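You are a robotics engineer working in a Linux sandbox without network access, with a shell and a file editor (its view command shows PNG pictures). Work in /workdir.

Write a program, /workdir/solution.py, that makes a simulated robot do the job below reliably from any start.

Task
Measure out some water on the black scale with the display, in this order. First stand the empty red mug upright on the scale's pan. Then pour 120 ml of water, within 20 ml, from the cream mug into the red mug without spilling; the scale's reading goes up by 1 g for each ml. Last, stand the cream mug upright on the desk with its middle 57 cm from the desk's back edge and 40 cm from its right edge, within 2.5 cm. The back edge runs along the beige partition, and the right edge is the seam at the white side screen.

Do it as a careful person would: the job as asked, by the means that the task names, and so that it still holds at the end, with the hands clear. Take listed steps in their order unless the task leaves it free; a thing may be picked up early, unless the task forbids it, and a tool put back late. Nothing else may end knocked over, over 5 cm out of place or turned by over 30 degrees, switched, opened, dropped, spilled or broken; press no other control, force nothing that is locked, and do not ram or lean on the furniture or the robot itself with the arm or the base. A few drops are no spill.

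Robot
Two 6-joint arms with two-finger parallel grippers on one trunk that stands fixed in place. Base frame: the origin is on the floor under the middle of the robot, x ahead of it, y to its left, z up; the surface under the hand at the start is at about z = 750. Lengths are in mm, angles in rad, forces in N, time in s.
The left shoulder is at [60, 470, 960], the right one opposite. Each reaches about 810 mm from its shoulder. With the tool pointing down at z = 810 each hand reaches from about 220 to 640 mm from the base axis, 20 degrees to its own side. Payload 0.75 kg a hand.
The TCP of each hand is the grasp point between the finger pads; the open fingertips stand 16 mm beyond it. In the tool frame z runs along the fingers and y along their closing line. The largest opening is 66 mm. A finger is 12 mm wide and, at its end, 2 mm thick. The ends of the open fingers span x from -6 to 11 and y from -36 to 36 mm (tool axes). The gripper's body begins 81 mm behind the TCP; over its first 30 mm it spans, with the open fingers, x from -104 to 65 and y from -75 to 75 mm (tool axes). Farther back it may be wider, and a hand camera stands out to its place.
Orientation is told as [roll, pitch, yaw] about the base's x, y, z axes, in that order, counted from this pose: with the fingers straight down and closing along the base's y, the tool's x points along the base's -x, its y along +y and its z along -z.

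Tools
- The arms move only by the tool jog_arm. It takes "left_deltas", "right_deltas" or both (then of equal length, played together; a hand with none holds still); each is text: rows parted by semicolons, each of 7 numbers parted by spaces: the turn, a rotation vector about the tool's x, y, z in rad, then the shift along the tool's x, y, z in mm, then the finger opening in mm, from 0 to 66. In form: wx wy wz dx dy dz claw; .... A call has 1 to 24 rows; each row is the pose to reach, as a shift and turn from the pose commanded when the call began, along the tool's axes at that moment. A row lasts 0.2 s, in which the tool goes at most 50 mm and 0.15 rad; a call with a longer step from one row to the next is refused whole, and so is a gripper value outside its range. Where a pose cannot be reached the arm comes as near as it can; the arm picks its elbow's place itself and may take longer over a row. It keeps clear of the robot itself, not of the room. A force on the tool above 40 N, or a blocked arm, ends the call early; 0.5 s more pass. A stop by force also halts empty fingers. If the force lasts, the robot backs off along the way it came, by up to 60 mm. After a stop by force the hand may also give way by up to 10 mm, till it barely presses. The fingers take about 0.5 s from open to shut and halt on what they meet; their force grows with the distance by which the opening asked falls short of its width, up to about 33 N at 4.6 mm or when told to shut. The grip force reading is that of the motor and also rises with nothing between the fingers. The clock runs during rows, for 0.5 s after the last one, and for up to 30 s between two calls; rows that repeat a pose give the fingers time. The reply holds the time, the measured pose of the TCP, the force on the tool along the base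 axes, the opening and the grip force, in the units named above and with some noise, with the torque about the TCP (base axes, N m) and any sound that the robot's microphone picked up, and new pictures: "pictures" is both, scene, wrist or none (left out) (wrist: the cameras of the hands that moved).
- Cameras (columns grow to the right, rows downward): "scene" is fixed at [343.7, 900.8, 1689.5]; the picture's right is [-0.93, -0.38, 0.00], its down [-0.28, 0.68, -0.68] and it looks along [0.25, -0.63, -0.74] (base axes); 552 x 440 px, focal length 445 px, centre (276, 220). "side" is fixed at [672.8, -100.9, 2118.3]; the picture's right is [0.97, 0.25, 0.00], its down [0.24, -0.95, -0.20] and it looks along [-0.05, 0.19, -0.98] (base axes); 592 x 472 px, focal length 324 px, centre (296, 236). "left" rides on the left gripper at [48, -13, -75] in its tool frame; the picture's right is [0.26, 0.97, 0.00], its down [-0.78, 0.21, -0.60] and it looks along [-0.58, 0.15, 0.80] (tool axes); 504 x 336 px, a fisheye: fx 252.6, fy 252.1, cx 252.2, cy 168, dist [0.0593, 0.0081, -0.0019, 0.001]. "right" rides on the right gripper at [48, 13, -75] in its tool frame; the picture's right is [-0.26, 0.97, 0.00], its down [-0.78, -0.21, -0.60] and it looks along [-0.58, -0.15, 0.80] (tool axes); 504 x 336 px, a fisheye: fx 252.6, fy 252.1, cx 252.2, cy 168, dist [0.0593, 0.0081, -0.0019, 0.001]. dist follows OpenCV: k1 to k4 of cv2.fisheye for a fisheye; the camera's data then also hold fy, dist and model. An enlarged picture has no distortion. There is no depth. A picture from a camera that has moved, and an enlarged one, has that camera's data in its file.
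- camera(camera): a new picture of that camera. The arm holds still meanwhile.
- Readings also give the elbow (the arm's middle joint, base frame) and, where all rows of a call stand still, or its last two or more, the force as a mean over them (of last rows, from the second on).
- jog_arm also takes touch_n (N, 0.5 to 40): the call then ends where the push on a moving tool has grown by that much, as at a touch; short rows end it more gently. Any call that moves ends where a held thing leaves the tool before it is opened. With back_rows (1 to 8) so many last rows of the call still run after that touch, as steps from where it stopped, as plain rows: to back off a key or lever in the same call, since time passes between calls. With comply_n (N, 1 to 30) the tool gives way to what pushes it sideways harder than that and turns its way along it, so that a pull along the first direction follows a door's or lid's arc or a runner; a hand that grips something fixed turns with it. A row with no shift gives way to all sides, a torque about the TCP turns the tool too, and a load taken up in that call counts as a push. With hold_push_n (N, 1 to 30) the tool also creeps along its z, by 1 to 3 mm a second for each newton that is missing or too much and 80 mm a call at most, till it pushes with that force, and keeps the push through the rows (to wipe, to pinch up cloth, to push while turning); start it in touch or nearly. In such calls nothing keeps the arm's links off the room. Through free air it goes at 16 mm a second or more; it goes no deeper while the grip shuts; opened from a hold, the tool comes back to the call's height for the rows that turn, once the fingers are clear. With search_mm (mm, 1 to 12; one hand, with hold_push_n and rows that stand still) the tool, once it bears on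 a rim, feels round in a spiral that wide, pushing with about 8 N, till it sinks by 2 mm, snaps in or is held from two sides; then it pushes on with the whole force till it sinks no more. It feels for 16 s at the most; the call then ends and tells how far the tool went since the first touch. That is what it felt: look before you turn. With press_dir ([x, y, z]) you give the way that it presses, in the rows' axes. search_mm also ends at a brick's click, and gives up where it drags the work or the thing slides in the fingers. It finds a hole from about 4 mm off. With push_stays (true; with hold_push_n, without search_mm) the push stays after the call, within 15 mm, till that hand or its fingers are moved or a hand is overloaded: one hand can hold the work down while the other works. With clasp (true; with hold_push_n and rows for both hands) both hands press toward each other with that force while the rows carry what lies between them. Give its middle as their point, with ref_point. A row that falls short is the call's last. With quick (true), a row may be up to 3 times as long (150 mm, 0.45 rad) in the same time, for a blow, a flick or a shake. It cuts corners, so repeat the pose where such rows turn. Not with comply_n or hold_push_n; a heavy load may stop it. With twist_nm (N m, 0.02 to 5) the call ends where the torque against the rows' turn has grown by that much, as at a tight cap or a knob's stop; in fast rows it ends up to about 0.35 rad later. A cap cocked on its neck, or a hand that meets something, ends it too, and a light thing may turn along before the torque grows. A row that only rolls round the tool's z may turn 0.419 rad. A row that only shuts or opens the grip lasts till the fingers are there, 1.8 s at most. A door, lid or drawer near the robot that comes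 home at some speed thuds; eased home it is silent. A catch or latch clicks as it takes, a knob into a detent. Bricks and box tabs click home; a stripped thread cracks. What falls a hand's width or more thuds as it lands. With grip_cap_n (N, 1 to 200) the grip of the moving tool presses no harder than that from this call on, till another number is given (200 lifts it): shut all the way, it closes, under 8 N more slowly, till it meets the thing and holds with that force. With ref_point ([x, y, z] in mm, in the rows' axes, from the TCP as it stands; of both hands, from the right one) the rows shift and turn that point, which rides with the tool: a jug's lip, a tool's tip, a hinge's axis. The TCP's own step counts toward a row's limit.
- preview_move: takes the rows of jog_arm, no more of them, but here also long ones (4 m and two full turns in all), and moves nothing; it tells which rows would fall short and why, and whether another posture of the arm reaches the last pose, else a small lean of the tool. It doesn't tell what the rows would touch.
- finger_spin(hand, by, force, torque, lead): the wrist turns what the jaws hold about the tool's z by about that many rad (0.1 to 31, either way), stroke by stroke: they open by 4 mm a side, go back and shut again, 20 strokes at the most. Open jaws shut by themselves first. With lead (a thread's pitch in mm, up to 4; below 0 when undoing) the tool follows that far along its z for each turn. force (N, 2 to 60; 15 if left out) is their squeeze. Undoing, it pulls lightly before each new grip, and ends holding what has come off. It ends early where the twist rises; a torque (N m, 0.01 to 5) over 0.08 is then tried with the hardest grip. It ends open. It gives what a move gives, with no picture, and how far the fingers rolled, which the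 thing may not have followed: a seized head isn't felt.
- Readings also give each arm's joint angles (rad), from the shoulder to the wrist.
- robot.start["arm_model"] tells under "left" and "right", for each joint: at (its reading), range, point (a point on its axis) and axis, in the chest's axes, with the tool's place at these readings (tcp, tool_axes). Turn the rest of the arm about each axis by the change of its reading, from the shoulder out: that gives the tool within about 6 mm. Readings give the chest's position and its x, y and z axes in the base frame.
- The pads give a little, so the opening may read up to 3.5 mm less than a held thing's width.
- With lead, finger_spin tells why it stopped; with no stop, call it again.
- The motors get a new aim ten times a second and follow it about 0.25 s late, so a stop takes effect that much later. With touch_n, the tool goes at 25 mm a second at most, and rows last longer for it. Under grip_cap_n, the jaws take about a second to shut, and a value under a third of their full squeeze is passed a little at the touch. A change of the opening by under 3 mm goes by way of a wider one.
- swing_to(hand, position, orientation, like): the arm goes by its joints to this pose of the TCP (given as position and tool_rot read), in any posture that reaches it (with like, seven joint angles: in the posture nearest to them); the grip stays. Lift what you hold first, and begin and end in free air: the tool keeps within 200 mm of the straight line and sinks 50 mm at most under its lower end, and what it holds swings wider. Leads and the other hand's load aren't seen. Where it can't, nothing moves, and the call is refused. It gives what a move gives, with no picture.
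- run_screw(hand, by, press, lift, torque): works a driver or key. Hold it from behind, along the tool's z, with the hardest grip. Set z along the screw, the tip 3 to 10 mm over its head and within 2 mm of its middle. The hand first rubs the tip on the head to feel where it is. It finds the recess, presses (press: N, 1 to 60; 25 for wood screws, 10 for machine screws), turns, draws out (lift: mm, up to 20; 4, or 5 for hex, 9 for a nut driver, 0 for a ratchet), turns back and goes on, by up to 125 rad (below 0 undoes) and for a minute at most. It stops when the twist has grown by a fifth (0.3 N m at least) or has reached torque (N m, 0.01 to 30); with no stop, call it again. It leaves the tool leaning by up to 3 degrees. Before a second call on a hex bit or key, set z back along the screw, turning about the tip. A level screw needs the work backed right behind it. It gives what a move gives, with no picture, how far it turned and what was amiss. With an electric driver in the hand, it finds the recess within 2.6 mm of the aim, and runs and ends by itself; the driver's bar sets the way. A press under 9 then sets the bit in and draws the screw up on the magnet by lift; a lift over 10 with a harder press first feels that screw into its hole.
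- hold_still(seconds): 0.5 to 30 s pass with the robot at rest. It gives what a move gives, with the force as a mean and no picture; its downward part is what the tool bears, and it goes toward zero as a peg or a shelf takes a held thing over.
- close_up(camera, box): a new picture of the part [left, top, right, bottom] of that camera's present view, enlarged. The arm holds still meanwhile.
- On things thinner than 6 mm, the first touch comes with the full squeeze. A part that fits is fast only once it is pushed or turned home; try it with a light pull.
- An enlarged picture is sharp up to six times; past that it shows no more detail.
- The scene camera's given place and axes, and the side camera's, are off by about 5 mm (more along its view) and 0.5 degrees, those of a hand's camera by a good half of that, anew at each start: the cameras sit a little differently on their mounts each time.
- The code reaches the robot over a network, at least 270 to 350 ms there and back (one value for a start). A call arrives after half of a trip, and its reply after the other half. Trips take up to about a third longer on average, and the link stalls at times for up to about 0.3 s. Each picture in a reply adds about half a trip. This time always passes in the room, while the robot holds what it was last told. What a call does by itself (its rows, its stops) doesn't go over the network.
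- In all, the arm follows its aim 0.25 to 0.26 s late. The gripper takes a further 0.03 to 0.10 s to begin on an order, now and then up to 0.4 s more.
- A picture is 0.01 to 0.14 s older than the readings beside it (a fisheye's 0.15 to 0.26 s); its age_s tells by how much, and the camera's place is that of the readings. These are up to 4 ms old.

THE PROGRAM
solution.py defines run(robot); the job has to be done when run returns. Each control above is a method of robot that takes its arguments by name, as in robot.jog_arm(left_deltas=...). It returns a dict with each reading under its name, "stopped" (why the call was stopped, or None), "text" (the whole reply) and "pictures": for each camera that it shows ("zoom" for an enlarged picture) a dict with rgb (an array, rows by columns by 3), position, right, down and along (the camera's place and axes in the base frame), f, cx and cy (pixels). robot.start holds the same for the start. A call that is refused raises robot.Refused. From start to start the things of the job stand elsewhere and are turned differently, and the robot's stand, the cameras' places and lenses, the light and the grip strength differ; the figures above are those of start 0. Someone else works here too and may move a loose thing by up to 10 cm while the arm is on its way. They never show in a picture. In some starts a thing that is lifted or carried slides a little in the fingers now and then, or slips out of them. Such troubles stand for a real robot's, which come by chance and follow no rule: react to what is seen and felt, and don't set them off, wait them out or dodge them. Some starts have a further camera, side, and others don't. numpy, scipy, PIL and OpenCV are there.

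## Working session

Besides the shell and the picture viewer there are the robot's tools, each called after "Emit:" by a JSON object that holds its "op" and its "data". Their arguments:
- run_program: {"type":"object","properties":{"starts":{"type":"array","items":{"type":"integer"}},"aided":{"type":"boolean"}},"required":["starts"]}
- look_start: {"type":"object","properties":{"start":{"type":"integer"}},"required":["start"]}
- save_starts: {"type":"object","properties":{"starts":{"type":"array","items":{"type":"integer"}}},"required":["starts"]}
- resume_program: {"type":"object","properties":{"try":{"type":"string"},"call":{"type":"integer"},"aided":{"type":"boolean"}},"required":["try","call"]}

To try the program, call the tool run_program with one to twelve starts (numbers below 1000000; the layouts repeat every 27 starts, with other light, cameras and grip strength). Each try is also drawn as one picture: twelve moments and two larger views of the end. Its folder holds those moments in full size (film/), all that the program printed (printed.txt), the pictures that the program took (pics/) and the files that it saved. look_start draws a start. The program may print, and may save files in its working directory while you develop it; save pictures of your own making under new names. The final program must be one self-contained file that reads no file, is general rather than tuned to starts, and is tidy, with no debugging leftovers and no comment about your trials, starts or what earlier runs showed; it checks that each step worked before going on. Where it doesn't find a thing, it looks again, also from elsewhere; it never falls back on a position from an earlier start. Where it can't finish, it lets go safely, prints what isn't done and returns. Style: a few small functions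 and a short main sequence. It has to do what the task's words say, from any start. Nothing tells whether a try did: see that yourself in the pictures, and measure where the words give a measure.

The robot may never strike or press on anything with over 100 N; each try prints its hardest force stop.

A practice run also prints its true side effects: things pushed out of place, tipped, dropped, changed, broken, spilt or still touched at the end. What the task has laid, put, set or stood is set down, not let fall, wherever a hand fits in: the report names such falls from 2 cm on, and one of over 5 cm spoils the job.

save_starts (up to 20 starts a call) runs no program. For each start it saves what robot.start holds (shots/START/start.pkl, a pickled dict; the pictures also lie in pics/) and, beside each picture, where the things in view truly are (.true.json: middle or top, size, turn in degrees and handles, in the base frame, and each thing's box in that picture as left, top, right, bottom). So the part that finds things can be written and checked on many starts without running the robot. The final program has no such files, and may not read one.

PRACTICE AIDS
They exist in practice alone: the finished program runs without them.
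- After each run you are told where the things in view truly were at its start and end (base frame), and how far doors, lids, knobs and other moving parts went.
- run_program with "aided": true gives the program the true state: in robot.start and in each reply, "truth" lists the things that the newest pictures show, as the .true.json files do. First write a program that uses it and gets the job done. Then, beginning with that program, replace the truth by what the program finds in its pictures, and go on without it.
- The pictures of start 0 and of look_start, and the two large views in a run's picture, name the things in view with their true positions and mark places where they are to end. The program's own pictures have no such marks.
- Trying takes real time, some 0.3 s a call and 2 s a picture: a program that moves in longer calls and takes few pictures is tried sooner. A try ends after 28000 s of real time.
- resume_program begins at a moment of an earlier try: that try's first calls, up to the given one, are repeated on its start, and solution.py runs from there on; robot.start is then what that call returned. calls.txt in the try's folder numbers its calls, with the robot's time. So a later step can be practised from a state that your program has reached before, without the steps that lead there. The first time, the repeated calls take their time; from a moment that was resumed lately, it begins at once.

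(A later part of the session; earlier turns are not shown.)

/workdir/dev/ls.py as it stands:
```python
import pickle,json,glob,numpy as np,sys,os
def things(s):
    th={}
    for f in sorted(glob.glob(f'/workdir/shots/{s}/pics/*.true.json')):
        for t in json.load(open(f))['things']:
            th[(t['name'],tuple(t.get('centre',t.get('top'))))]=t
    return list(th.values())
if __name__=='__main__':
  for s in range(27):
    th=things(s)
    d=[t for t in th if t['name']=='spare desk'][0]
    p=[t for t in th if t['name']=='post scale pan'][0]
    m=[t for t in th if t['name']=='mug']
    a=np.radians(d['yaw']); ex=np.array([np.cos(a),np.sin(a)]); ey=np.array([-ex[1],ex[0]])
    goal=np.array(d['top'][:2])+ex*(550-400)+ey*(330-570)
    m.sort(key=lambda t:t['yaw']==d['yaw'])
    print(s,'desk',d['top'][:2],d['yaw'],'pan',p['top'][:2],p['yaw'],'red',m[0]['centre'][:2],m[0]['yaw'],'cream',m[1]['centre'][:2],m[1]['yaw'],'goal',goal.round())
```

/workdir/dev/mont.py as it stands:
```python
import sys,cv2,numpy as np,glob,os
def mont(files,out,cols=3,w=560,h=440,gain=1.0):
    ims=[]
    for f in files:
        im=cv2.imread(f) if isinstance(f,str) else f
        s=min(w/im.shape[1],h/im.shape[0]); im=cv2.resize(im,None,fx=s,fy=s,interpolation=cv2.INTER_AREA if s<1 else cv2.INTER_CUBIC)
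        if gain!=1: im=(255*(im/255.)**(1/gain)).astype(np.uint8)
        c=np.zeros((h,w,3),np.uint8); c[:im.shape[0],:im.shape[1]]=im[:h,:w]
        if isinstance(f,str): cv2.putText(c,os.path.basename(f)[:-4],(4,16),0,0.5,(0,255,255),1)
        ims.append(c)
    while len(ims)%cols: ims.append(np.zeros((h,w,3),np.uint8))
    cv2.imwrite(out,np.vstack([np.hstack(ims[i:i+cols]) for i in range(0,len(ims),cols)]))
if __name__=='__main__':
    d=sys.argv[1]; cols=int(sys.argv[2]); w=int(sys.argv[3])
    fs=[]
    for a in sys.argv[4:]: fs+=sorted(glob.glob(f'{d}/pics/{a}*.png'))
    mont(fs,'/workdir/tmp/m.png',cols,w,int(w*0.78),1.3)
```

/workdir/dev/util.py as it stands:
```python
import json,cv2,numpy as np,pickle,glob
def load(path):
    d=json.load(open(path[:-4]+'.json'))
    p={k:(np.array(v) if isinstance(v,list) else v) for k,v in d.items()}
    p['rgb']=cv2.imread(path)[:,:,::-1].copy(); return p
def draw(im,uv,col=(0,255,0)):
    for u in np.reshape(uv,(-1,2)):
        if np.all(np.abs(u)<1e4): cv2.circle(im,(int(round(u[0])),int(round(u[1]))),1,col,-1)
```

```bash
cd /workdir; cat src/f_job.py src/g_main.py
```

```text
# ---------------------------------------------------------------- the job

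ML_PER_DEGREE, FIRST_FLOW, ENOUGH = 5.8, 48.0, AMOUNT - 12


def spread_out(ranked, count):
    """The best few of some ranked poses, no two of them near each other."""
    poses = []
    for _, pose in ranked:
        if len(poses) < count and all(norm(pose[0] - other[0]) > 80 for other in poses):
            poses.append(pose)
    return poses


def short_of(flow):
    """A tilt, in degrees, that is safely short of this one, at which water flows."""
    return max(flow - 20, 34)


def burst(flow, top):
    """Rows (tilt, reach, gap) of one pour: briskly past the tilt at which water begins to flow, so that it does not
    run down the wall; then with the lip going forward as the stream thins; and back, briskly at first."""
    near, brisk = np.interp(top - flow, [6, 20], [6, -5]), min(flow + 7, top - 2)
    tilts = np.r_[np.linspace(short_of(flow), brisk, int((brisk - short_of(flow)) / 7.5) + 2)[1:],
                  np.linspace(brisk, top, int((top - brisk) / 3.3) + 2)[1:]]
    reaches = np.interp(tilts, [short_of(flow), brisk, max(top - 5, brisk), top], [0, near, near, near + 2])
    far = 12.5 + near / 2
    return ([(tilt, reach, 10) for tilt, reach in zip(tilts, reaches)]
            + [(top, reach, 10) for reach in np.linspace(near + 4, far, 5)] + [(top - 6, far + 1, 11)]
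            + list(np.linspace((top - 12, far + 1, 12), (short_of(top), 0, 14), 6)))


class Job:
    def __init__(self, robot):
        self.robot, self.arms = robot, [Arm(robot, side) for side in SHOULDER]
        self.sight = Sight(robot, self.arms)
        self.plan = Planner(self.sight)
        self.scale, self.red, self.cream = self.sight.things
        self.origin, self.barred, self.tare, self.poured, self.reached = None, False, None, 0, None

    def other(self, arm):
        return self.arms[arm is self.arms[0]]

    # ---- looking

    def middle(self):
        return np.mean([thing.p for thing in self.sight.known] or [(480, 100, DESK_Z)], axis=0) + 40 * Z

    def calibrate(self, arm):
        """Looks at the things from two sides, which tells how this arm truly stands; gives its views."""
        views, outwards = [], azimuth(self.middle() - SHOULDER[arm.side])
        for swing, distance, height in ((0.4, 100, 1080), (-0.4, 280, 1040), (0, 200, 1120), (0.7, 300, 1100)):
            arm.travel(*arm.vantages(self.middle(), outwards + swing, distance, height)[0][1])
            view = self.sight.look(arm, first=True)[-1]
            views += [view] * (sum(view in seen for seen in self.sight.seen.values()) >= 2)
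            if len(views) == 2:
                return views
        raise Mishap(f'the {arm.side} hand does not see the things')

    def glances(self, arm, target, facing, distance, height):
        """Views of a place from up to three vantages, one at a time."""
        for pose in spread_out(arm.vantages(target, facing, distance, height), 3):
            arm.travel(*pose)
            yield self.sight.look(arm)[-1]

    def survey(self):
        sight, desk, (left, right) = self.sight, self.sight.desk, self.arms
        for arm in self.arms:
            arm.park()
        views = sight.look(first=True) + self.calibrate(left)
        for thing in sight.things:
            if thing not in sight.known:
                self.locate(thing)
        for view in self.glances(left, self.scale.at([450, -250, 0]), azimuth(self.scale.R[:, 0]) - 0.3, 450, 1120):
            views = sight.renewed(views + [view])
            if desk.find_back(views, self.scale) > 15 and desk.find_screen(views) > 0.5:
                break
        else:
            raise Failure("the desk's back edge is not to be seen")
        left.park()
        views += self.calibrate(right)
        seam = desk.at([-SCREEN_LENGTH - 70, 0, 0])
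        views += [sight.take(camera, seam + CUBE * [150, 150, 0]) for camera in sight.fixed]
        for view in self.glances(right, seam, azimuth(desk.R[:, 0]), 100, 1080):
            views = sight.renewed(views + [view])
            if desk.find_back(views, self.scale) and desk.find_screen(views) and desk.find_seam(views) > 2:
                break
        else:
            raise Failure("the seam at the desk's right edge is not to be seen")
        sight.fit_desk(views)
        right.park()

    def locate(self, thing, *arms):
        """Looks at everything; if this thing is not seen, looks for it from elsewhere with a free hand."""
        self.sight.look(*arms)
        for arm in self.arms:
            if not self.sight.seen[thing] and not any(mug.holder is arm for mug in self.sight.held()):
                outwards = azimuth(self.middle() - SHOULDER[arm.side])
                any(self.sight.seen[thing] for _ in self.glances(arm, self.middle(), outwards, 250, 1120))
                arm.park()
        if not self.sight.seen[thing]:
            raise Mishap(f'the {thing.name} is not to be seen')

    # ---- handling a mug

    def fetch(self, mug, onward):
        """Picks a mug up in the way that best suits what comes next, whose table onward gives."""
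        for _ in range(6):
            later = onward()
            later = later - min(later.min(), 99)
            costs = self.plan.picking(mug) + later
            if costs.min() > RELAY_COST and self.relay(mug, later, costs.min()):
                continue
            if costs.min() == np.inf:
                raise Failure(f'there is no way to take the {mug.name}')
            row, column = np.unravel_index(np.argmin(costs), costs.shape)
            hold, grip, was = self.plan.holds[row], azimuth(mug.R[:, 0]) + ANGLES[column], mug.at(HANDLE_R * X)
            self.other(hold.arm).park()
            hold.arm.travel(*compose((mug.p + ABOVE * Z, spin(Z, grip)), hold.pose))
            self.locate(mug, hold.arm)
            p, R = compose((mug.p, spin(Z, grip)), hold.pose)
            if norm(mug.at(HANDLE_R * X) - was) < 25 and norm(hold.arm.pose()[0] - ABOVE * Z - p) < 25:
                return self.take(mug, hold.arm, p, R)
        raise Mishap(f'the {mug.name} does not stay where it is seen')

    def take(self, mug, arm, p, R):
        arm.opening = 36
        arm.settle(p + 42 * Z, R)
        arm.move(p, R, speed=60, learn=0)
        arm.grip(0)
        if not 2.5 < arm.gap < 15:
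            raise Mishap(f'the fingers missed the rim of the {mug.name}')
        self.origin, self.barred = (mug.p, mug.R), False
        mug.note_hold(arm)
        self.lift(mug, p, R)
        self.check_bite(mug)

    def lift(self, mug, p, R):
        """Lifts a mug a little; if it is too far out for the shoulder to raise, first draws it nearer along the desk."""
        arm = mug.holder
        too_far = min((moments(arm.side, arm.joints, mug.mass)[1] - SURE_MOMENT) * 450, 70)
        if too_far > 5:
            arm.load, p = mug.mass / 4, p + too_far * unit((SHOULDER[arm.side] - p) * [1, 1, 0])
            arm.move(p, R, speed=30, learn=0)
        arm.load = mug.mass
        arm.move(p + (CARRY_Z - DESK_Z) * Z, R, speed=50)

    def check_hold(self, mug, *helpers):
        """Sees how a mug lies in the fingers now."""
        self.sight.look(mug.holder, *helpers)
        if mug.holder.gap < 2.5 or not self.sight.seen[mug]:
            raise Mishap(f'the {mug.name} is not in the hand as it should be')

    def check_bite(self, mug, *helpers, least=5):
        """Sees, besides, that the TCP is still at least this far below its rim."""
        self.check_hold(mug, *helpers)
        arm = mug.holder
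        if (forward(arm.side, arm.joints + arm.offsets)[0] - mug.p) @ mug.R[:, 2] > MUG_H - least:
            raise Mishap(f'the {mug.name} is sliding out of the fingers')

    def carry(self, mug, pose):
        for way in self.plan.route(mug, pose):
            p, R = compose(way, mug.hold)
            now = mug.holder.pose()
            if norm(p - now[0]) + 100 * norm(turn_of(R @ now[1].T)) > 12:
                mug.holder.move(p, R, speed=90)

    def put(self, mug, place, wish=0, middle=0.0):
        """Stands the held mug on the place that this function gives; middle is that far towards its handle."""
        arm = mug.holder
        for _ in range(4):
            foot = place()
            costs = self.plan.standing(mug, arm, mug.hold, foot, False) + self.plan.handle_room(mug, foot) + wish
            if costs.min() == np.inf:
                raise Mishap(f'the {arm.side} hand cannot set the {mug.name} down at {foot.round()}')
            R = spin(Z, ANGLES[np.argmin(costs)])
            self.carry(mug, (np.r_[(foot - middle * R[:, 0])[:2], CARRY_Z], R))
            self.check_hold(mug)
            if norm((mug.at(middle * X) - place())[:2]) < 20:
                self.set_down(mug, place() - middle * R[:, 0], R)
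                return self.locate(mug, arm)
        raise Mishap(f'the {mug.name} does not get to its place')

    def set_down(self, mug, foot, R):
        """Lowers the held mug till it stands, lets the surface take its weight, and lets go."""
        arm = mug.holder
        arm.settle(*compose((foot + 12 * Z, R), mug.hold), speed=50)
        with contextlib.suppress(Mishap):
            for arm.load in (arm.load, 0.0):
                arm.move(*compose((foot - 2 * Z, R), mug.hold), speed=25, learn=0)
        mug.stand(foot, R)
        self.let_go(arm)

    def let_go(self, arm):
        arm.load = 0.0
        arm.grip(36)
        p, R = arm.pose()
        arm.move(*arm.raised(p, R, p[2] + ABOVE), speed=70, learn=0)
        arm.grip(WIDE)

    def put_back(self, mug):
        """Stands the held mug where it was taken from; on the nearest free spot if the way back was barred before.
        If the mug is gone, notes where it may have landed."""
        mug.holder.grip(0)
        mug.ride()
        foot = np.r_[mug.p[:2], SCALE_Z if self.scale.covers(mug.p) else DESK_Z]
        upright = spin(Z, azimuth(mug.R[:, 0] + np.cross(mug.R[:, 1], Z)))
        if mug.holder.gap < 2.5:
            return mug.stand(foot, upright)
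        if self.barred:
            spots = [spot for spot in self.plan.free_spots(mug, self.sight.look())
                     if self.plan.room(spot + SHELL @ upright.T, mug) > 10
                     and strain(mug.holder.side, *compose((spot, upright), mug.hold)) < np.inf]
            self.origin = min(spots, key=lambda spot: norm(spot - foot), default=self.origin[0]), upright
        if self.barred or norm(foot - self.origin[0]) > 75 or foot[2] > self.origin[0][2] + 5:
            self.barred, (foot, upright) = True, self.origin
            self.carry(mug, (foot + 20 * Z, upright))
        self.set_down(mug, foot, upright)

    def recover(self):
        """Empties the hands and takes them clear."""
        for arm in self.arms:
            if not any(mug.holder is arm for mug in self.sight.held()):
                if arm.opening < WIDE:
                    self.let_go(arm)
                arm.park()
        for mug in self.sight.held():
            self.put_back(mug)
            self.recover()

    def persist(self, step):
        for tries_left in range(4, -1, -1):
            try:
                if tries_left < 4:
                    self.recover()
                return step()
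            except Mishap as mishap:
                if not tries_left:
                    raise
                print(f'Trying again, since {mishap}.')

    def relay(self, mug, later, direct):
        """Stands a mug where it can be taken better, if that is worth it; tells whether it did."""
        picking, options = self.plan.picking(mug), []
        spots = self.plan.free_spots(mug, self.sight.look())
        reach = np.max([norm(spots - shoulder) for shoulder in SHOULDER.values()], axis=0) + 0.2 * norm(spots - mug.p)
        for spot in spots[np.argsort(reach)[:10]]:
            wish = (self.plan.stands(mug, spot, True) + later[:, :, None]).min((0, 1))
            putting = self.plan.putting(mug, spot, wish)
            options.append(((picking + putting).min(), spot, wish, putting))
        cost, spot, wish, putting = min(options, key=lambda option: option[0], default=[np.inf] * 4)
        if not cost + RELAY_COST / 2 < direct:
            return False
        self.fetch(mug, lambda: putting)
        self.put(mug, lambda: spot, relative(wish).clip(0, RELAY_COST))
        return True

    # ---- the steps

    def on_pan(self):
        offset = (self.red.p - self.scale.at(PAN_AT)) @ self.scale.R
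        return np.abs(offset[:2]).max() < 33 and abs(offset[2]) < 5

    def stand_red(self):
        plan, red = self.plan, self.red
        self.locate(red)
        if self.on_pan():
            return
        pan = self.scale.at(PAN_AT)
        shoulder = min(SHOULDER.values(), key=lambda shoulder: norm(shoulder - pan))
        nearer = unit((shoulder - pan) * [1, 1, 0]) * np.interp(norm((shoulder - pan)[:2]), [590, 670], [0, 24])
        fetching = (plan.picking(self.cream) + plan.free_lip).min(1).clip(0, RELAY_COST)
        serving = (plan.serving(pan + nearer) + fetching[:, None]).min(0)
        wish = relative((serving + apart_from_handle(ANGLES[:, None] - ANGLES, 70)).min(1)).clip(0, RELAY_COST)
        self.fetch(red, lambda: plan.putting(red, self.scale.at(PAN_AT) + nearer, wish))
        self.put(red, lambda: self.scale.at(PAN_AT) + nearer, wish)
        if not self.on_pan():
            raise Mishap('the red mug does not stand on the pan')

    def clear_of_red_handle(self):
        return apart_from_handle(ANGLES - azimuth(self.red.R[:, 0]), 70)

    def weigh(self, watcher, outlooks):
        """The scale's reading once it is steady; the free hand moves on to other outlooks if it cannot be read."""
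        readings = []
        for _ in range(10):
            self.robot.hold_still(seconds=1.0)
            readings.append(self.sight.grams([watcher]))
            if readings[-1] is None and outlooks:
                watcher.travel(*outlooks.pop(0))
                self.sight.look(watcher)
            elif len(readings) > 1 and None not in readings[-2:] and abs(readings[-1] - readings[-2]) <= 2:
                return readings[-1]
        raise Mishap('the display cannot be read')

    def flow_tilt(self):
        """The tilt, in degrees, from which on water flows."""
        return self.reached or FIRST_FLOW + self.poured / ML_PER_DEGREE

    def pouring_poses(self, back, rows):
        arm, hold = self.cream.holder, pouring_hold(self.cream.hold)
        middling, *poses = (compose(tilted(self.red.p, back, *row), hold) for row in [[55], *rows])
        return arm.spared(poses) if arm.overloaded(middling, POURED_MASS) else poses

    def ready(self, back, watcher):
        """Brings the cream mug's lip over the red mug, tilted short of flowing, and sees that it is there."""
        arm, rows = self.cream.holder, [[short_of(self.flow_tilt())]]
        for _ in range(3):
            was = self.red.p
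            arm.settle(*self.pouring_poses(back, rows)[0], speed=60)
            self.check_bite(self.cream, watcher, least=-2)
            if not self.sight.seen[self.red] or not self.on_pan() or norm(self.red.p - was) > 25:
                raise Mishap('the red mug is no longer where it was')
            (p, R), now = self.pouring_poses(back, rows)[0], arm.pose()
            if norm(now[0] - p) < 6 and norm(turn_of(now[1] @ R.T)) < 4 * DEG:
                return

    def tip(self, back, watcher):
        """One pour, to a tilt that should about give what is missing; notes the tilt that it truly reached."""
        arm, flow = self.cream.holder, self.flow_tilt()
        top = flow + min((AMOUNT - self.poured) / ML_PER_DEGREE, 19)
        path, steepest = arm.solve(self.pouring_poses(back, burst(flow, top))), self.pouring_poses(back, [[top]])[0][1]
        self.reached = None
        arm.follow(path, learn=0)
        self.check_hold(self.cream, watcher)
        self.reached = np.arccos((steepest @ self.cream.hold[1].T)[2, 2]) / DEG

    def withdraw(self, back):
        """Rights the cream mug beside the red one; first swings it nearer by the wrist if the shoulder needs that."""
        arm = self.cream.holder
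        self.other(arm).park()
        if arm.overloaded(arm.pose(), arm.load):
            arm.swing(55 * DEG * np.sign(np.cross(arm.pose()[1][:, 2], heading(back))[2]))
        arm.move(*compose(beside(self.red.p, back, arm), pouring_hold(self.cream.hold)), speed=50)

    def measure_out(self, back):
        """Pours and weighs by turns till the amount is there; leaves the cream mug upright beside the red one."""
        cream, arm, watcher = self.cream, self.cream.holder, self.other(self.cream.holder)
        outlooks = spread_out(self.plan.outlooks(watcher, back), 4)
        if outlooks:
            watcher.travel(*outlooks.pop(0))
        self.check_bite(cream, watcher)
        arm.move(*compose(beside(self.red.p, back, arm), pouring_hold(cream.hold)), speed=80)
        try:
            grams = self.weigh(watcher, outlooks)
            self.tare = self.tare or grams
            self.poured = grams - self.tare
            while self.poured < ENOUGH and self.flow_tilt() < 95:
                self.ready(back, watcher)
                self.tip(back, watcher)
                self.poured = self.weigh(watcher, outlooks) - self.tare
                arm.load = cream.mass = FULL_MASS - self.poured / 1000
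        finally:
            self.withdraw(back)

    def pour(self):
        plan, red, cream = self.plan, self.red, self.cream
        self.stand_red()
        if self.poured >= ENOUGH:
            return
        self.fetch(cream, lambda: (plan.serving(red.p) + self.clear_of_red_handle()).min(1)[:, None] + plan.free_lip)
        costs = plan.pouring(cream.holder, cream.hold, red.p) + self.clear_of_red_handle()
        if costs.min() == np.inf:
            raise Mishap('the red mug cannot be reached with this hold')
        back = ANGLES[np.argmin(costs)]
        p, R = beside(red.p, back, cream.holder)
        self.carry(cream, (np.r_[p[:2], CARRY_Z], R @ spin(Z, -back_of(cream.hold))))
        self.measure_out(back)

    def set_aside(self):
        cream, mark, middle = self.cream, self.sight.mark, (HANDLE_R - MUG_R) / 4
        if not cream.holder:
            self.locate(cream)
            self.fetch(cream, lambda: self.plan.putting(cream, mark()))
        self.put(cream, mark, middle=middle)
        if norm(cream.at(middle * X) - mark()) > 10:
            raise Mishap('the cream mug does not stand on its mark')


def run(robot):
    job = Job(robot)
    steps = [('finding the things and the edges of the desk', job.survey),
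             ('standing the red mug on the scale', job.stand_red),
             ('pouring the water', job.pour),
             ('standing the cream mug on its mark', job.set_aside)]
    try:
        while steps:
            job.persist(steps[0][1])
            steps.pop(0)
    except Failure as failure:
        print(f'Not done, since {failure}: {"; ".join(name for name, _ in steps)}.')
    with contextlib.suppress(Failure):
        job.persist(job.recover)
    verdict = '' if abs(job.poured - AMOUNT) <= 20 else ' That is not the amount that was asked for.'
    print(f'The scale shows {job.poured} ml in the red mug.{verdict}')
```

```bash
cd /workdir; cat src/d_sight.py; cat dev/t5.py; cat dev/sum.py; cat dev/trace.py; ls runs | tail -15
```

```text
# ---------------------------------------------------------------- looking

FIXED_ERROR, HAND_ERROR = [6, 6, 8, 0.009, 0.009, 0.009], [3, 3, 3, 0.005, 0.005, 0.005]
JOINT_ERROR, PLAY = [0.04, 0.02, 0.04, 0.08, 0.04, 0.07], np.array([0.003, 0.004, 0.004, 0.012, 0.008, 0.008])
ERRORS = {'scene': FIXED_ERROR, 'side': FIXED_ERROR, 'desk': [20, 20, 0.1, 1e-4, 1e-4, 0.03],
          'left': HAND_ERROR, 'left joints': JOINT_ERROR, 'left play': PLAY,
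          'right': HAND_ERROR, 'right joints': JOINT_ERROR, 'right play': PLAY}
PART = {name: slice(6 * i, 6 * i + 6) for i, name in enumerate(ERRORS)}
POSTURE_ERROR = [1.0, 1.0, 1.0, 0.003, 0.003, 0.003]


class Sight:
    """Finds the things; learns from each look how far the cameras, the arms' joints and the desk are off."""

    def __init__(self, robot, arms):
        self.robot, self.arms = robot, {arm.side: arm for arm in arms}
        self.fixed = [camera for camera in ('scene', 'side') if camera in robot.start['pictures']]
        self.errors, self.covariance = np.zeros(6 * len(ERRORS)), np.diag(np.ravel(list(ERRORS.values())) ** 2)
        for arm in arms:
            arm.offsets, arm.play = (self.errors[PART[arm.side + part]] for part in (' joints', ' play'))
        self.scale, self.red, self.cream, self.desk = Scale(), Mug('red mug', EMPTY_MASS), Mug('cream mug', FULL_MASS), Desk()
        self.things, self.known, self.seen, self.whole, self.white = [self.scale, self.red, self.cream], [], {}, {}, {}

    def unlearn(self, name, spread):
        """Makes one kind of error independent of the others, and this uncertain."""
        part = PART[name]
        self.covariance[part] = self.covariance[:, part] = 0
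        self.covariance[part, part] = np.diag(np.square(spread))

    def linked(self, body, pose_at, spread):
        """Gives a body the pose that the errors imply, and notes how it depends on them."""
        body.place(*pose_at(self.errors), spread)
        moved = [pose_at(self.errors + step) for step in 1e-4 * np.eye(len(self.errors))]
        body.links = np.array([np.r_[p - body.p, turn_of(R @ body.R.T)] for p, R in moved]).T / 1e-4
        return body

    def view(self, camera, picture, joints=None):
        """A view of a picture just taken, or of an earlier one that was taken at these joint angles."""
        def pose_at(errors):
            shift, twist = errors[PART[camera]].reshape(2, 3)
            if camera in self.fixed:
                return picture['position'] + shift, turn(twist)
            p0, R0 = forward(camera, joints)
            p, R = forward(camera, joints + errors[PART[camera + ' joints']] + fresh * errors[PART[camera + ' play']])
            return p + R @ (R0.T @ (picture['position'] - p0) + shift), R @ turn(twist) @ R0.T

        fresh = joints is None
        joints = self.arms[camera].joints if camera in self.arms and fresh else joints
        spread = EXACT if camera in self.fixed else np.multiply(POSTURE_ERROR, 1 if fresh else 2)
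        view = View(picture, self.white.setdefault(camera, white_of(picture)), self.linked(Body(Z, np.eye(3), EXACT), pose_at, spread))
        view.camera, view.joints = camera, joints
        return view

    def take(self, camera, around=None):
        """A new view; with points given, an enlarged one that shows them, if the camera can."""
        if camera in self.arms:
            self.arms[camera].note(self.robot.hold_still(seconds=0.5))
        if around is None:
            self.whole[camera] = self.robot.camera(camera=camera)['pictures'][camera]
            return self.view(camera, self.whole[camera])
        pixels = self.view(camera, self.whole[camera]).project(around)
        size = np.array(self.whole[camera]['rgb'].shape[1::-1])
        low, high = pixels.min(0).clip(0, size - 40), pixels.max(0).clip(40, size)
        box = [int(value) for value in (*low, *np.maximum(high, low + 40))]
        return self.view(camera, self.robot.close_up(camera=camera, box=box)['pictures']['zoom'])

    def track(self, thing, views):
        """Finds a thing where it was or elsewhere on the desk; gives the views that agree on it."""
        places = grid(np.arange(140, 860, 6), np.arange(-520, 680, 6), [DESK_Z]).reshape(-1, 3)
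        if thing is self.scale or self.scale in self.known:
            places[:, 2] += (SCALE_Z - DESK_Z) * (thing is self.scale or self.scale.covers(places))
        finds = []
        for view in views:
            trials = [fitted(thing, thing.p, thing.R, view)] if thing in self.known else []
            if not any(trial.share > 0.6 for trial in trials):
                trials += [fitted(thing, *pose, view) for pose in thing.candidates(view, places)]
            finds += [(trial, view) for trial in trials if trial.share > 0.3]

        def backing(find):
            return {view: trial.share for trial, view in sorted(finds, key=lambda other: other[0].share)
                    if norm(trial.p - find[0].p) < 20}

        def merit(find):
            nearness = 1 + 2 * (norm(find[0].p - find[1].mount.p) < 200)
            return sum(backing(find).values()) + 0.2 * nearness * find[0].share

        best = max(finds, key=merit, default=None)
        if best is None or sum(backing(best).values()) < 0.5:
            return []
        thing.place(best[0].p, best[0].R, thing.spread)
        self.known = list(dict.fromkeys([*self.known, thing]))
        return list(backing(best))

    def follow(self, mug, views):
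        """Finds a held mug in all views at once, also if it has slipped; gives the views that agree on it."""
        finds = []
        for pose in mug.slips():
            trial, copies = copy.copy(mug), [copy.copy(view) for view in views]
            trial.place(*pose, HELD)
            for view in copies:
                view.mount = Body(view.mount.p, view.mount.R, LOOSE if view.camera in self.arms else EXACT)
            shares = adjust([(trial, view) for view in copies], [trial] + [view.mount for view in copies])[0]
            moved = norm(trial.at(60 * Z) - mug.at(60 * Z)) + norm(trial.R[:, 2] - mug.R[:, 2]) / DEG
            finds.append((shares.sum() - moved / 250, trial, shares))
        _, best, shares = max(finds, key=lambda find: find[0])
        if shares.max() > 0.25:
            mug.place(best.p, best.R, HELD)
        return [view for view, share in zip(views, shares) if share > 0.25]

    def held(self):
        return [mug for mug in (self.red, self.cream) if mug.holder]

    def learn(self, pairs):
        """Fits things and cameras together, and takes over what that tells about the errors."""
        bodies = list(dict.fromkeys(body for thing, view in pairs for body in (thing, view.mount)))
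        links = np.concatenate([getattr(body, 'links', np.zeros((6, len(self.errors)))) for body in bodies])
        before = links @ self.covariance @ links.T + spreads(bodies)
        shares, after = adjust(pairs, bodies, before)
        gain = self.covariance @ links.T @ np.linalg.inv(before)
        change = gain @ np.concatenate([body.drift() for body in bodies])
        self.errors += change
        self.covariance += np.diag((0.05 * change) ** 2) - gain @ (before - after) @ gain.T
        return shares

    def look(self, *arms, first=False):
        """Finds all things anew with the fixed cameras and these arms' ones; at first, these need aiming."""
        for arm in arms:
            arm.play[:] = 0
            self.unlearn(arm.side + ' play', PLAY * (1 + 5 * arm.load))
        for mug in self.held():
            mug.ride()
        around = None if first else np.concatenate([thing.p + 160 * CUBE for thing in self.things])
        views = [self.take(camera, around) for camera in self.fixed] + [self.take(arm.side) for arm in arms]
        for mug in self.held():
            mug.ride()
        for view in views[1:] if first and self.known else []:
            aim(view, self.known, (2.5 if view.camera in self.fixed else 11) * DEG)
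            adjust([(thing, view) for thing in self.known], [view.mount], np.diag([10, 10, 10, 0.1, 0.1, 0.1]) ** 2)
        for thing in self.things:
            find = self.follow if thing in self.held() else self.track
            self.seen[thing] = find(thing, views if self.known or not first else views[:1])
        pairs = [(thing, view) for thing in self.things for view in self.seen[thing]]
        if any(first or view.camera in self.arms for _, view in pairs):
            self.learn(pairs)
        elif pairs:
            adjust(pairs, [thing for thing in self.things if self.seen[thing]])
        for mug in (self.red, self.cream):
            if mug.holder:
                mug.note_hold(mug.holder)
            elif self.seen[mug]:
                mug.find_handle(self.seen[mug])
        return views

    def renewed(self, views):
        return [self.view(view.camera, view.picture, view.joints) for view in views]

    def fit_desk(self, views):
        """Fits the desk's edges; from here on the fixed cameras and the desk count as known."""
        p, R = self.desk.p, self.desk.R
        self.linked(self.desk, lambda errors: (p + errors[PART['desk']][:3], turn(errors[PART['desk']][3:]) @ R), EXACT)
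        self.learn([(self.desk, view) for view in self.renewed(views)])
        for camera in self.fixed:
            self.unlearn(camera, np.zeros(6))

    def mark(self):
        """Where the cream mug is to end."""
        return self.desk.at([-FROM_BACK, FROM_RIGHT, 0])

    def grams(self, arms):
        """What the scale shows to the first camera that sees it clearly; None if none does."""
        for camera in [arm.side for arm in arms] + self.fixed:
            view = self.take(camera, self.scale.at(DISPLAY_AT + CUBE * [40, 55, 0]))
            value, match = fitted(self.scale, self.scale.p, self.scale.R, view).display(view)
            if match > 0.8:
                return value
        return None
from replay import *
class Stop(Exception): pass
def setup(s):
    r=Replay('/workdir/runs/015_start0/log.pkl'); job=Job(r); T=truth_of(things(s)); sg=job.sight
    for t in sg.things: t.place(T[t.name.split()[0]][0],spin(Z,T[t.name.split()[0]][1]),t.spread)
    sg.desk.place(T['desk'][0],spin(Z,T['desk'][1]),EXACT); job.locate=lambda *a:None
    return job
def M(arm,pose,hold,load):
    j=inverse(arm.side,*compose(pose,hold))
    return 'X' if j is None else f'M{moments(arm.side,j,load,pose[0]+pose[1][:,2]*47)[1]:.2f}/e{j[2]:.2f}'
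if __name__=='__main__':
  for s in map(int,sys.argv[1:]):
    job=setup(s); plan=job.plan; t0=time.time(); out=[]
    job.sight.look=lambda *a:[]
    def spots(mug,views):
        sp=job.sight.desk.at(grid(np.arange(-660,-300,30),np.arange(100,800,30),[0]).reshape(-1,3))
        discs=sp[:,None]+54*heading(ANGLES[::2])
        return sp[~job.scale.covers(discs).any(1)&(norm(sp-job.sight.mark())>70)&(sp[:,0]>230)&(norm(sp-mug.p)>90)]
    plan.free_spots=spots
    def fetch(mug,onward):
      for _ in range(3):
        later=onward(); lm=later.min(); later=later-min(lm,99); costs=plan.picking(mug)+later
        if costs.min()>RELAY_COST and job.relay(mug,later,costs.min()): out.append('RELAYED'); continue
        r,c=np.unravel_index(np.argmin(costs),costs.shape); h=plan.holds[r]
        out.append(f"{mug.name[0].upper()} {costs.min():.1f}+{lm:.1f} {h.arm.side[0]} lean{h.lean/DEG:.0f} s{h.side} γ{wrap(ANGLES[c])/DEG:.0f} "+M(h.arm,(mug.p,mug.R@spin(Z,ANGLES[c])),h.pose,mug.mass))
        mug.hold=compose((np.zeros(3),spin(Z,ANGLES[c])),h.settled); mug.holder=h.arm
        if mug is job.cream and later.shape==plan.free_lip.shape and np.isinf(later[np.isinf(plan.free_lip)]).all():
            co=plan.pouring(h.arm,mug.hold,job.red.p)+job.clear_of_red_handle(); g=ANGLES[np.argmin(co)]
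            ol=plan.outlooks(job.other(h.arm),g) if costs.min()<np.inf else []; ph=pouring_hold(mug.hold)
            out.append(f'pour {co.min():.1f} g{wrap(g)/DEG:.0f} '+M(h.arm,beside(job.red.p,g,h.arm),ph,.55)+' '+' '.join(M(h.arm,tilted(job.red.p,g,t,5,12),ph,.43) for t in (34,70))+(f' out {ol[0][0]:.1f}' if ol else ' NO OUTLOOK'))
            mug.mass=.43; put(mug,job.sight.mark); raise Stop
        return
    def put(mug,place,wish=0,middle=0):
        foot=place(); costs=plan.standing(mug,mug.holder,mug.hold,foot,False)+plan.handle_room(mug,foot)+wish; R=spin(Z,ANGLES[np.argmin(costs)])
        out.append(f'put {foot[:2].round()} {costs.min():.1f} h{wrap(ANGLES[np.argmin(costs)])/DEG:.0f} '+M(mug.holder,(foot,R),mug.hold,mug.mass)); mug.holder=None; mug.place(foot,R,STANDING)
    job.fetch,job.put=fetch,put
    try: job.pour()
    except Stop: pass
    print(s,' | '.join(out),f'{time.time()-t0:.0f}s',flush=True)
import sys,glob,re,pickle; sys.path.insert(0,'/workdir/dev')
from replay import *
for d in sorted(sum((glob.glob(f'/workdir/runs/{a}_start*') for a in sys.argv[1:]),[]),key=lambda d:(d[:17],int(d.split('start')[1]))):
    s=int(d.split('start')[1]); out=[]
    for l in open(d+'/trace.txt'):
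        t=l[14:].strip()
        if t.startswith('TAKE'): w=t.split(); out.append(f"{w[1][0].upper()}{w[2][0]}{w[w.index('lean')+1]}")
        elif t.startswith('BURST'): out.append('B'+t.split()[2])
        elif t.startswith('reached'): out[-1]+='/'+t.split()[1]
        elif t.startswith('WEIGH'): out.append(t.split()[1])
        elif t.startswith('!!!') or 'Error' in l: out.append(l[:5]+t[:90])
        elif t.startswith('find_seam'): out.append('seam'+t.split()[1])
        elif t.startswith('route') and ', 885]' in t: out.append('HIGH')
        elif t.startswith('END'): out.append(l[5:13])
    log=pickle.load(open(d+'/log.pkl','rb')); T=truth_of(things(s%27)); goal=T['desk'][0]+spin(Z,T['desk'][1])@[-570,400,0]
    ms=[t for n,k,r in log if isinstance(r,dict) for t in (r.get('truth') or []) if t['name']=='mug' and t['centre'][2]<805][-1:]
    for m in ms:
        c=np.array(m['centre']); e=(c-9.5*heading(m['yaw']*DEG)-goal)[:2]; out.append(f"goal {e.round()} (bbox {norm((c-goal)[:2]):.0f}, axis {norm((c-19*heading(m['yaw']*DEG)-goal)[:2]):.0f})")
    print(d.split('/')[-1],*out)


# ---- development only: trace
import time as _time, traceback as _tb
_OUT = open('trace.txt', 'w'); _J = {}
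def T(*a):
    if 'robot' not in _J: return
    r = _J['robot']; print(f'[{len(r.log) - 1:3d} t={r.t:5.0f}]', *a, file=_OUT, flush=True)
def _truth():
    out = {}
    for n, kw, r in _J['robot'].log[-4:]:
        if isinstance(r, dict):
            for t in (r.get('truth') or []): out[(t['name'], tuple(t.get('centre', t.get('top', ()))))] = t
    return list(out.values())
def _wrap(cls, name, after=None, before=None):
    f = getattr(cls, name)
    def g(self, *a, **k):
        if before: before(self, *a, **k)
        r = f(self, *a, **k)
        if after: after(self, r, *a, **k)
        return r
    setattr(cls, name, g)
def _hd(h): return f'r{norm(h[0][:2]):.0f} bite{MUG_H - h[0][2]:.0f} lean{np.arcsin(h[1][:, 2] @ heading(azimuth(h[0]) + np.pi / 2)) / DEG:.0f} roll{np.arcsin(h[1][:, 2] @ heading(azimuth(h[0]))) / DEG:.0f}' if h else ''
def _after_look(s, views, *a, **k):
    th = _truth(); out = 'look ' + ''.join(v.camera[0:2] + ' ' for v in views)
    for t in s.things:
        out += f"| {t.name} {''.join(v.camera[:2] for v in s.seen[t])} "
        if t.name == 'scale':
            c = [x for x in th if x['name'] == 'post scale pan']
            if c: out += f"{(t.at(PAN_AT) - c[-1]['top']).round().astype(int)}"
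        else:
            mid = t.at([19, 0, 47.5]); c = [x for x in th if x['name'] == 'mug']
            if c:
                x = min(c, key=lambda x: norm(mid - x['centre']))
                out += f"{(mid - x['centre']).round().astype(int)} h{wrap(azimuth(t.R[:, 0]) - x['yaw'] * DEG) / DEG:.0f}"
                if t.holder or x['tilt']: out += f" tilt {np.arccos(min(t.R[2, 2], 1)) / DEG:.1f}/{x['tilt']} hold {_hd(t.hold)} gap {t.holder.gap if t.holder else ''}" + (f" raw {MUG_H - (forward(t.holder.side, t.holder.joints + t.holder.offsets)[0] - t.p) @ t.R[:, 2]:.0f}" if t.holder else '')
    T(out + ''.join(f' | play {x.side[0]} {x.play / DEG}' for x in a))
_wrap(Sight, 'look', _after_look)
_wrap(Scale, 'display', lambda s, r, v: T('display', v.camera, r))
for _n in ('find_back', 'find_screen', 'find_seam'): _wrap(Desk, _n, lambda s, r, *a, n=_n: T(n, round(float(r), 1), s.at([-570, 400, 0])))
_wrap(Job, 'take', before=lambda s, m, a, p, R: T('TAKE', m.name.split()[0], a.side, p, 'lean', round(np.arccos(-R[2, 2]) / DEG), 'facing', round(azimuth(R[:, 1]) / DEG - 90), 'grip-handle', round(wrap(azimuth(p - m.p) - azimuth(m.R[:, 0])) / DEG)))
_wrap(Job, 'set_down', before=lambda s, m, f, R: T('SET', m.name, f, 'handle', round(azimuth(R[:, 0]) / DEG)))
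_wrap(Job, 'relay', lambda s, r, m, l, d: T('relay', r, d))
_wrap(Job, 'weigh', lambda s, r, *a: T('WEIGH', r))
_wrap(Planner, 'route', lambda s, r, *a: T('route', [p.round().astype(int).tolist() for p, R in r]))
_wrap(Arm, 'settle', lambda s, r, p, R, **k: T('settle', s.side, p, s.pose()[0] - p, turn_of(s.pose()[1] @ R.T) / DEG, 'elbow', round(s.joints[2], 2), 'M', round(moments(s.side, s.joints, s.load)[1], 2)))
_burst = burst
def burst(flow, top):
    T('BURST', round(flow, 1), round(top, 1)); return _burst(flow, top)
_init = Job.__init__
def _i(self, robot): _J['job'] = self; _init(self, robot)
Job.__init__ = _i
_mi = Failure.__init__
def _m(self, *a): T('!!!', type(self).__name__, *a); _mi(self, *a)
Failure.__init__ = _m
_run = run
def run(robot):
    robot = _J['robot'] = Recorder(robot, DROP_SIDE)
    try: _run(robot)
    except Exception:
        T(_tb.format_exc()); print(_tb.format_exc()[-600:])
    finally:
        j = _J['job']; T('END poured', j.poured, 'mark', j.sight.mark())
        robot.save()
DROP_SIDE = False
_wrap(Job, 'tip', lambda s, r, *a: T('reached', round(s.reached, 1)))
_wrap(Job, 'lift', lambda s, r, m, p, R: T('lifted', m.holder.pose()[0] - p, 'M', round(moments(m.holder.side, m.holder.joints, m.mass)[1], 2)))
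030_start4
030_start5
030_start9
031_start4
031_start54
031_start55
031_start56
031_start60
031_start63
031_start66
031_start70
031_start76
031_start78
031_start79
031_start80
```

```bash
cd /workdir; cut -c1-220 runs/031_start78/trace.txt | sed -n '1,200p' | grep -v '^.\{14\}look\|display' | head -70; cat dev/replay.py | head -60
```

```text
[ 23 t=   40] find_back 66.0 [343.1 725.9 749.9]
[ 23 t=   40] find_screen 2.9 [345.5 155.9 749.9]
[ 41 t=   70] find_back 69.8 [342.9 726.3 749.8]
[ 41 t=   70] find_screen 4.3 [344.6 161.3 749.8]
[ 41 t=   70] find_seam 10.4 [344.6 161.3 749.8]
[ 50 t=   90] TAKE red left [323.4 185.3 823. ] lean 0 facing -20 grip-handle -131
[ 51 t=   93] settle left [323.4 185.3 865. ] [-1.5  1.2 -1.2] [ 0.3  0.3 -0.3] elbow 1.9 M 0.66
[ 54 t=  100] lifted [-0.  -1.7 34.7] M 0.78
[ 58 t=  102] route [[301, 149, 787], [445, 327, 787], [445, 327, 787]]
[ 63 t=  111] SET red mug [445.1 327.  767.6] handle 170
[ 64 t=  114] settle left [477.2 349.2 850.7] [-1.5  0.7  0.4] [ 0.1 -0.  -0.2] elbow 1.72 M 0.89
[ 82 t=  144] TAKE cream left [407.6  39.2 822.5] lean 15 facing -70 grip-handle 106
[ 83 t=  147] settle left [407.6  39.2 864.5] [2.  0.5 0.7] [ 0.1 -0.1 -0.2] elbow 1.31 M 0.93
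[ 86 t=  154] lifted [-0.5  2.4 32.8] M 1.23
[ 90 t=  157] route [[373, 33, 787], [572, 150, 787], [537, 379, 787], [537, 379, 787]]
[ 93 t=  165] !!! Mishap the left arm was stopped: stopped in row 3 (left hand): the force on the tool passed its limit at 40 N (the readings are from after the stop); the commanded pose is now the measured one
[ 94 t=  167] route [[568, 157, 787], [371, 32, 787], [371, 32, 770]]
[ 96 t=  170] !!! Mishap the left arm was stopped: stopped in row 4 (left hand): the force on the tool passed its limit at 40 N (the readings are from after the stop); the commanded pose is now the measured one
[ 99 t=  171] route [[560, 157, 787], [460, 132, 787], [460, 132, 770]]
[102 t=  178] !!! Mishap the left arm was stopped: stopped in row 3 (left hand): the force on the tool passed its limit at 40 N (the readings are from after the stop); the commanded pose is now the measured one
[105 t=  179] route [[552, 160, 787], [490, 72, 787], [490, 72, 770]]
[107 t=  184] !!! Mishap the left arm was stopped: stopped in row 6 (left hand): the force on the tool passed its limit at 40 N (the readings are from after the stop); the commanded pose is now the measured one
[110 t=  186] route [[550, 161, 787], [490, 72, 787], [490, 72, 770]]
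[112 t=  191] !!! Mishap the left arm was stopped: stopped in row 4 (left hand): the force on the tool passed its limit at 40 N (the readings are from after the stop); the commanded pose is now the measured one
[115 t=  193] route [[542, 152, 787], [429, 162, 787], [429, 162, 770]]
[118 t=  199] !!! Mishap the left arm was stopped: stopped in row 3 (left hand): the force on the tool passed its limit at 40 N (the readings are from after the stop); the commanded pose is now the measured one
[121 t=  201] route [[534, 154, 787], [429, 162, 787], [429, 162, 770]]
[123 t=  205] !!! Mishap the left arm was stopped: stopped in row 3 (left hand): the force on the tool passed its limit at 40 N (the readings are from after the stop); the commanded pose is now the measured one
[126 t=  206] route [[527, 157, 787], [460, 72, 787], [460, 72, 770]]
[128 t=  211] !!! Mishap the left arm was stopped: stopped in row 5 (left hand): the force on the tool passed its limit at 40 N (the readings are from after the stop); the commanded pose is now the measured one
[131 t=  212] route [[519, 163, 787], [430, 102, 787], [430, 102, 770]]
[133 t=  217] !!! Mishap the left arm was stopped: stopped in row 5 (left hand): the force on the tool passed its limit at 40 N (the readings are from after the stop); the commanded pose is now the measured one
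[136 t=  218] route [[517, 165, 787], [430, 102, 787], [430, 102, 770]]
[139 t=  225] !!! Mishap the left arm was stopped: stopped in row 3 (left hand): the force on the tool passed its limit at 40 N (the readings are from after the stop); the commanded pose is now the measured one
[139 t=  225] END poured 0 mark [339.4 161.7 749.8]
import sys,time,pickle,copy; sys.path.insert(0,'/workdir/dev')
for f in ('a_head','b_vision','c_arm','d_sight','e_plan','f_job'): exec(compile(open(f'/workdir/src/{f}.py').read(),f,'exec'))
from util import draw
from mont import mont
from ls import things
np.set_printoptions(precision=1,suppress=True,linewidth=200)
class Replay:
    class Refused(Exception): pass
    def __init__(s,path,drop_side=False):
        s.log=pickle.load(open(path,'rb')); s.start=dict(s.log[0][2]); s.i=0; s.last=s.start
        if drop_side: s.start['pictures']={k:v for k,v in s.start['pictures'].items() if k!='side'}
    def skip_to(s,name,camera=None):
        while True:
            s.i+=1; n,kw,r=s.log[s.i]
            if isinstance(r,dict) and 'left_joint angles' in r: s.last=r
            if n==name and (camera is None or kw['camera']==camera): return r
    def camera(s,camera): return s.skip_to('camera',camera)
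    def close_up(s,camera,box): return s.skip_to('close_up',camera)
    def hold_still(s,seconds): return s.skip_to('hold_still')
    def jog_arm(s,**kw): return s.last
    def swing_to(s,**kw): return s.last
def truth_of(th):
    d=[t for t in th if t['name']=='spare desk'][0]; p=[t for t in th if t['name']=='post scale pan'][0]
    m=sorted([t for t in th if t['name']=='mug'],key=lambda t:t['yaw']==d['yaw'])
    out={}
    for n,t in zip(('red','cream'),m):
        c=np.array(t['centre'])-19*heading(t['yaw']*DEG); c[2]=750; out[n]=(c,t['yaw']*DEG)
    a=(p['yaw']+90)*DEG; out['scale']=(np.array(p['top'])-18*heading(a),a)
    a=(d['yaw']+90)*DEG; out['desk']=(np.array(d['top'])+390*heading(a)+610*heading(a-np.pi/2),a)
    return out
def overlay(v,ths):
    im=v.picture['rgb'][:,:,::-1].copy()
    for t in ths:
        for c in t.curves(v.mount.p): draw(im,v.project(c[0]))
    return im
```

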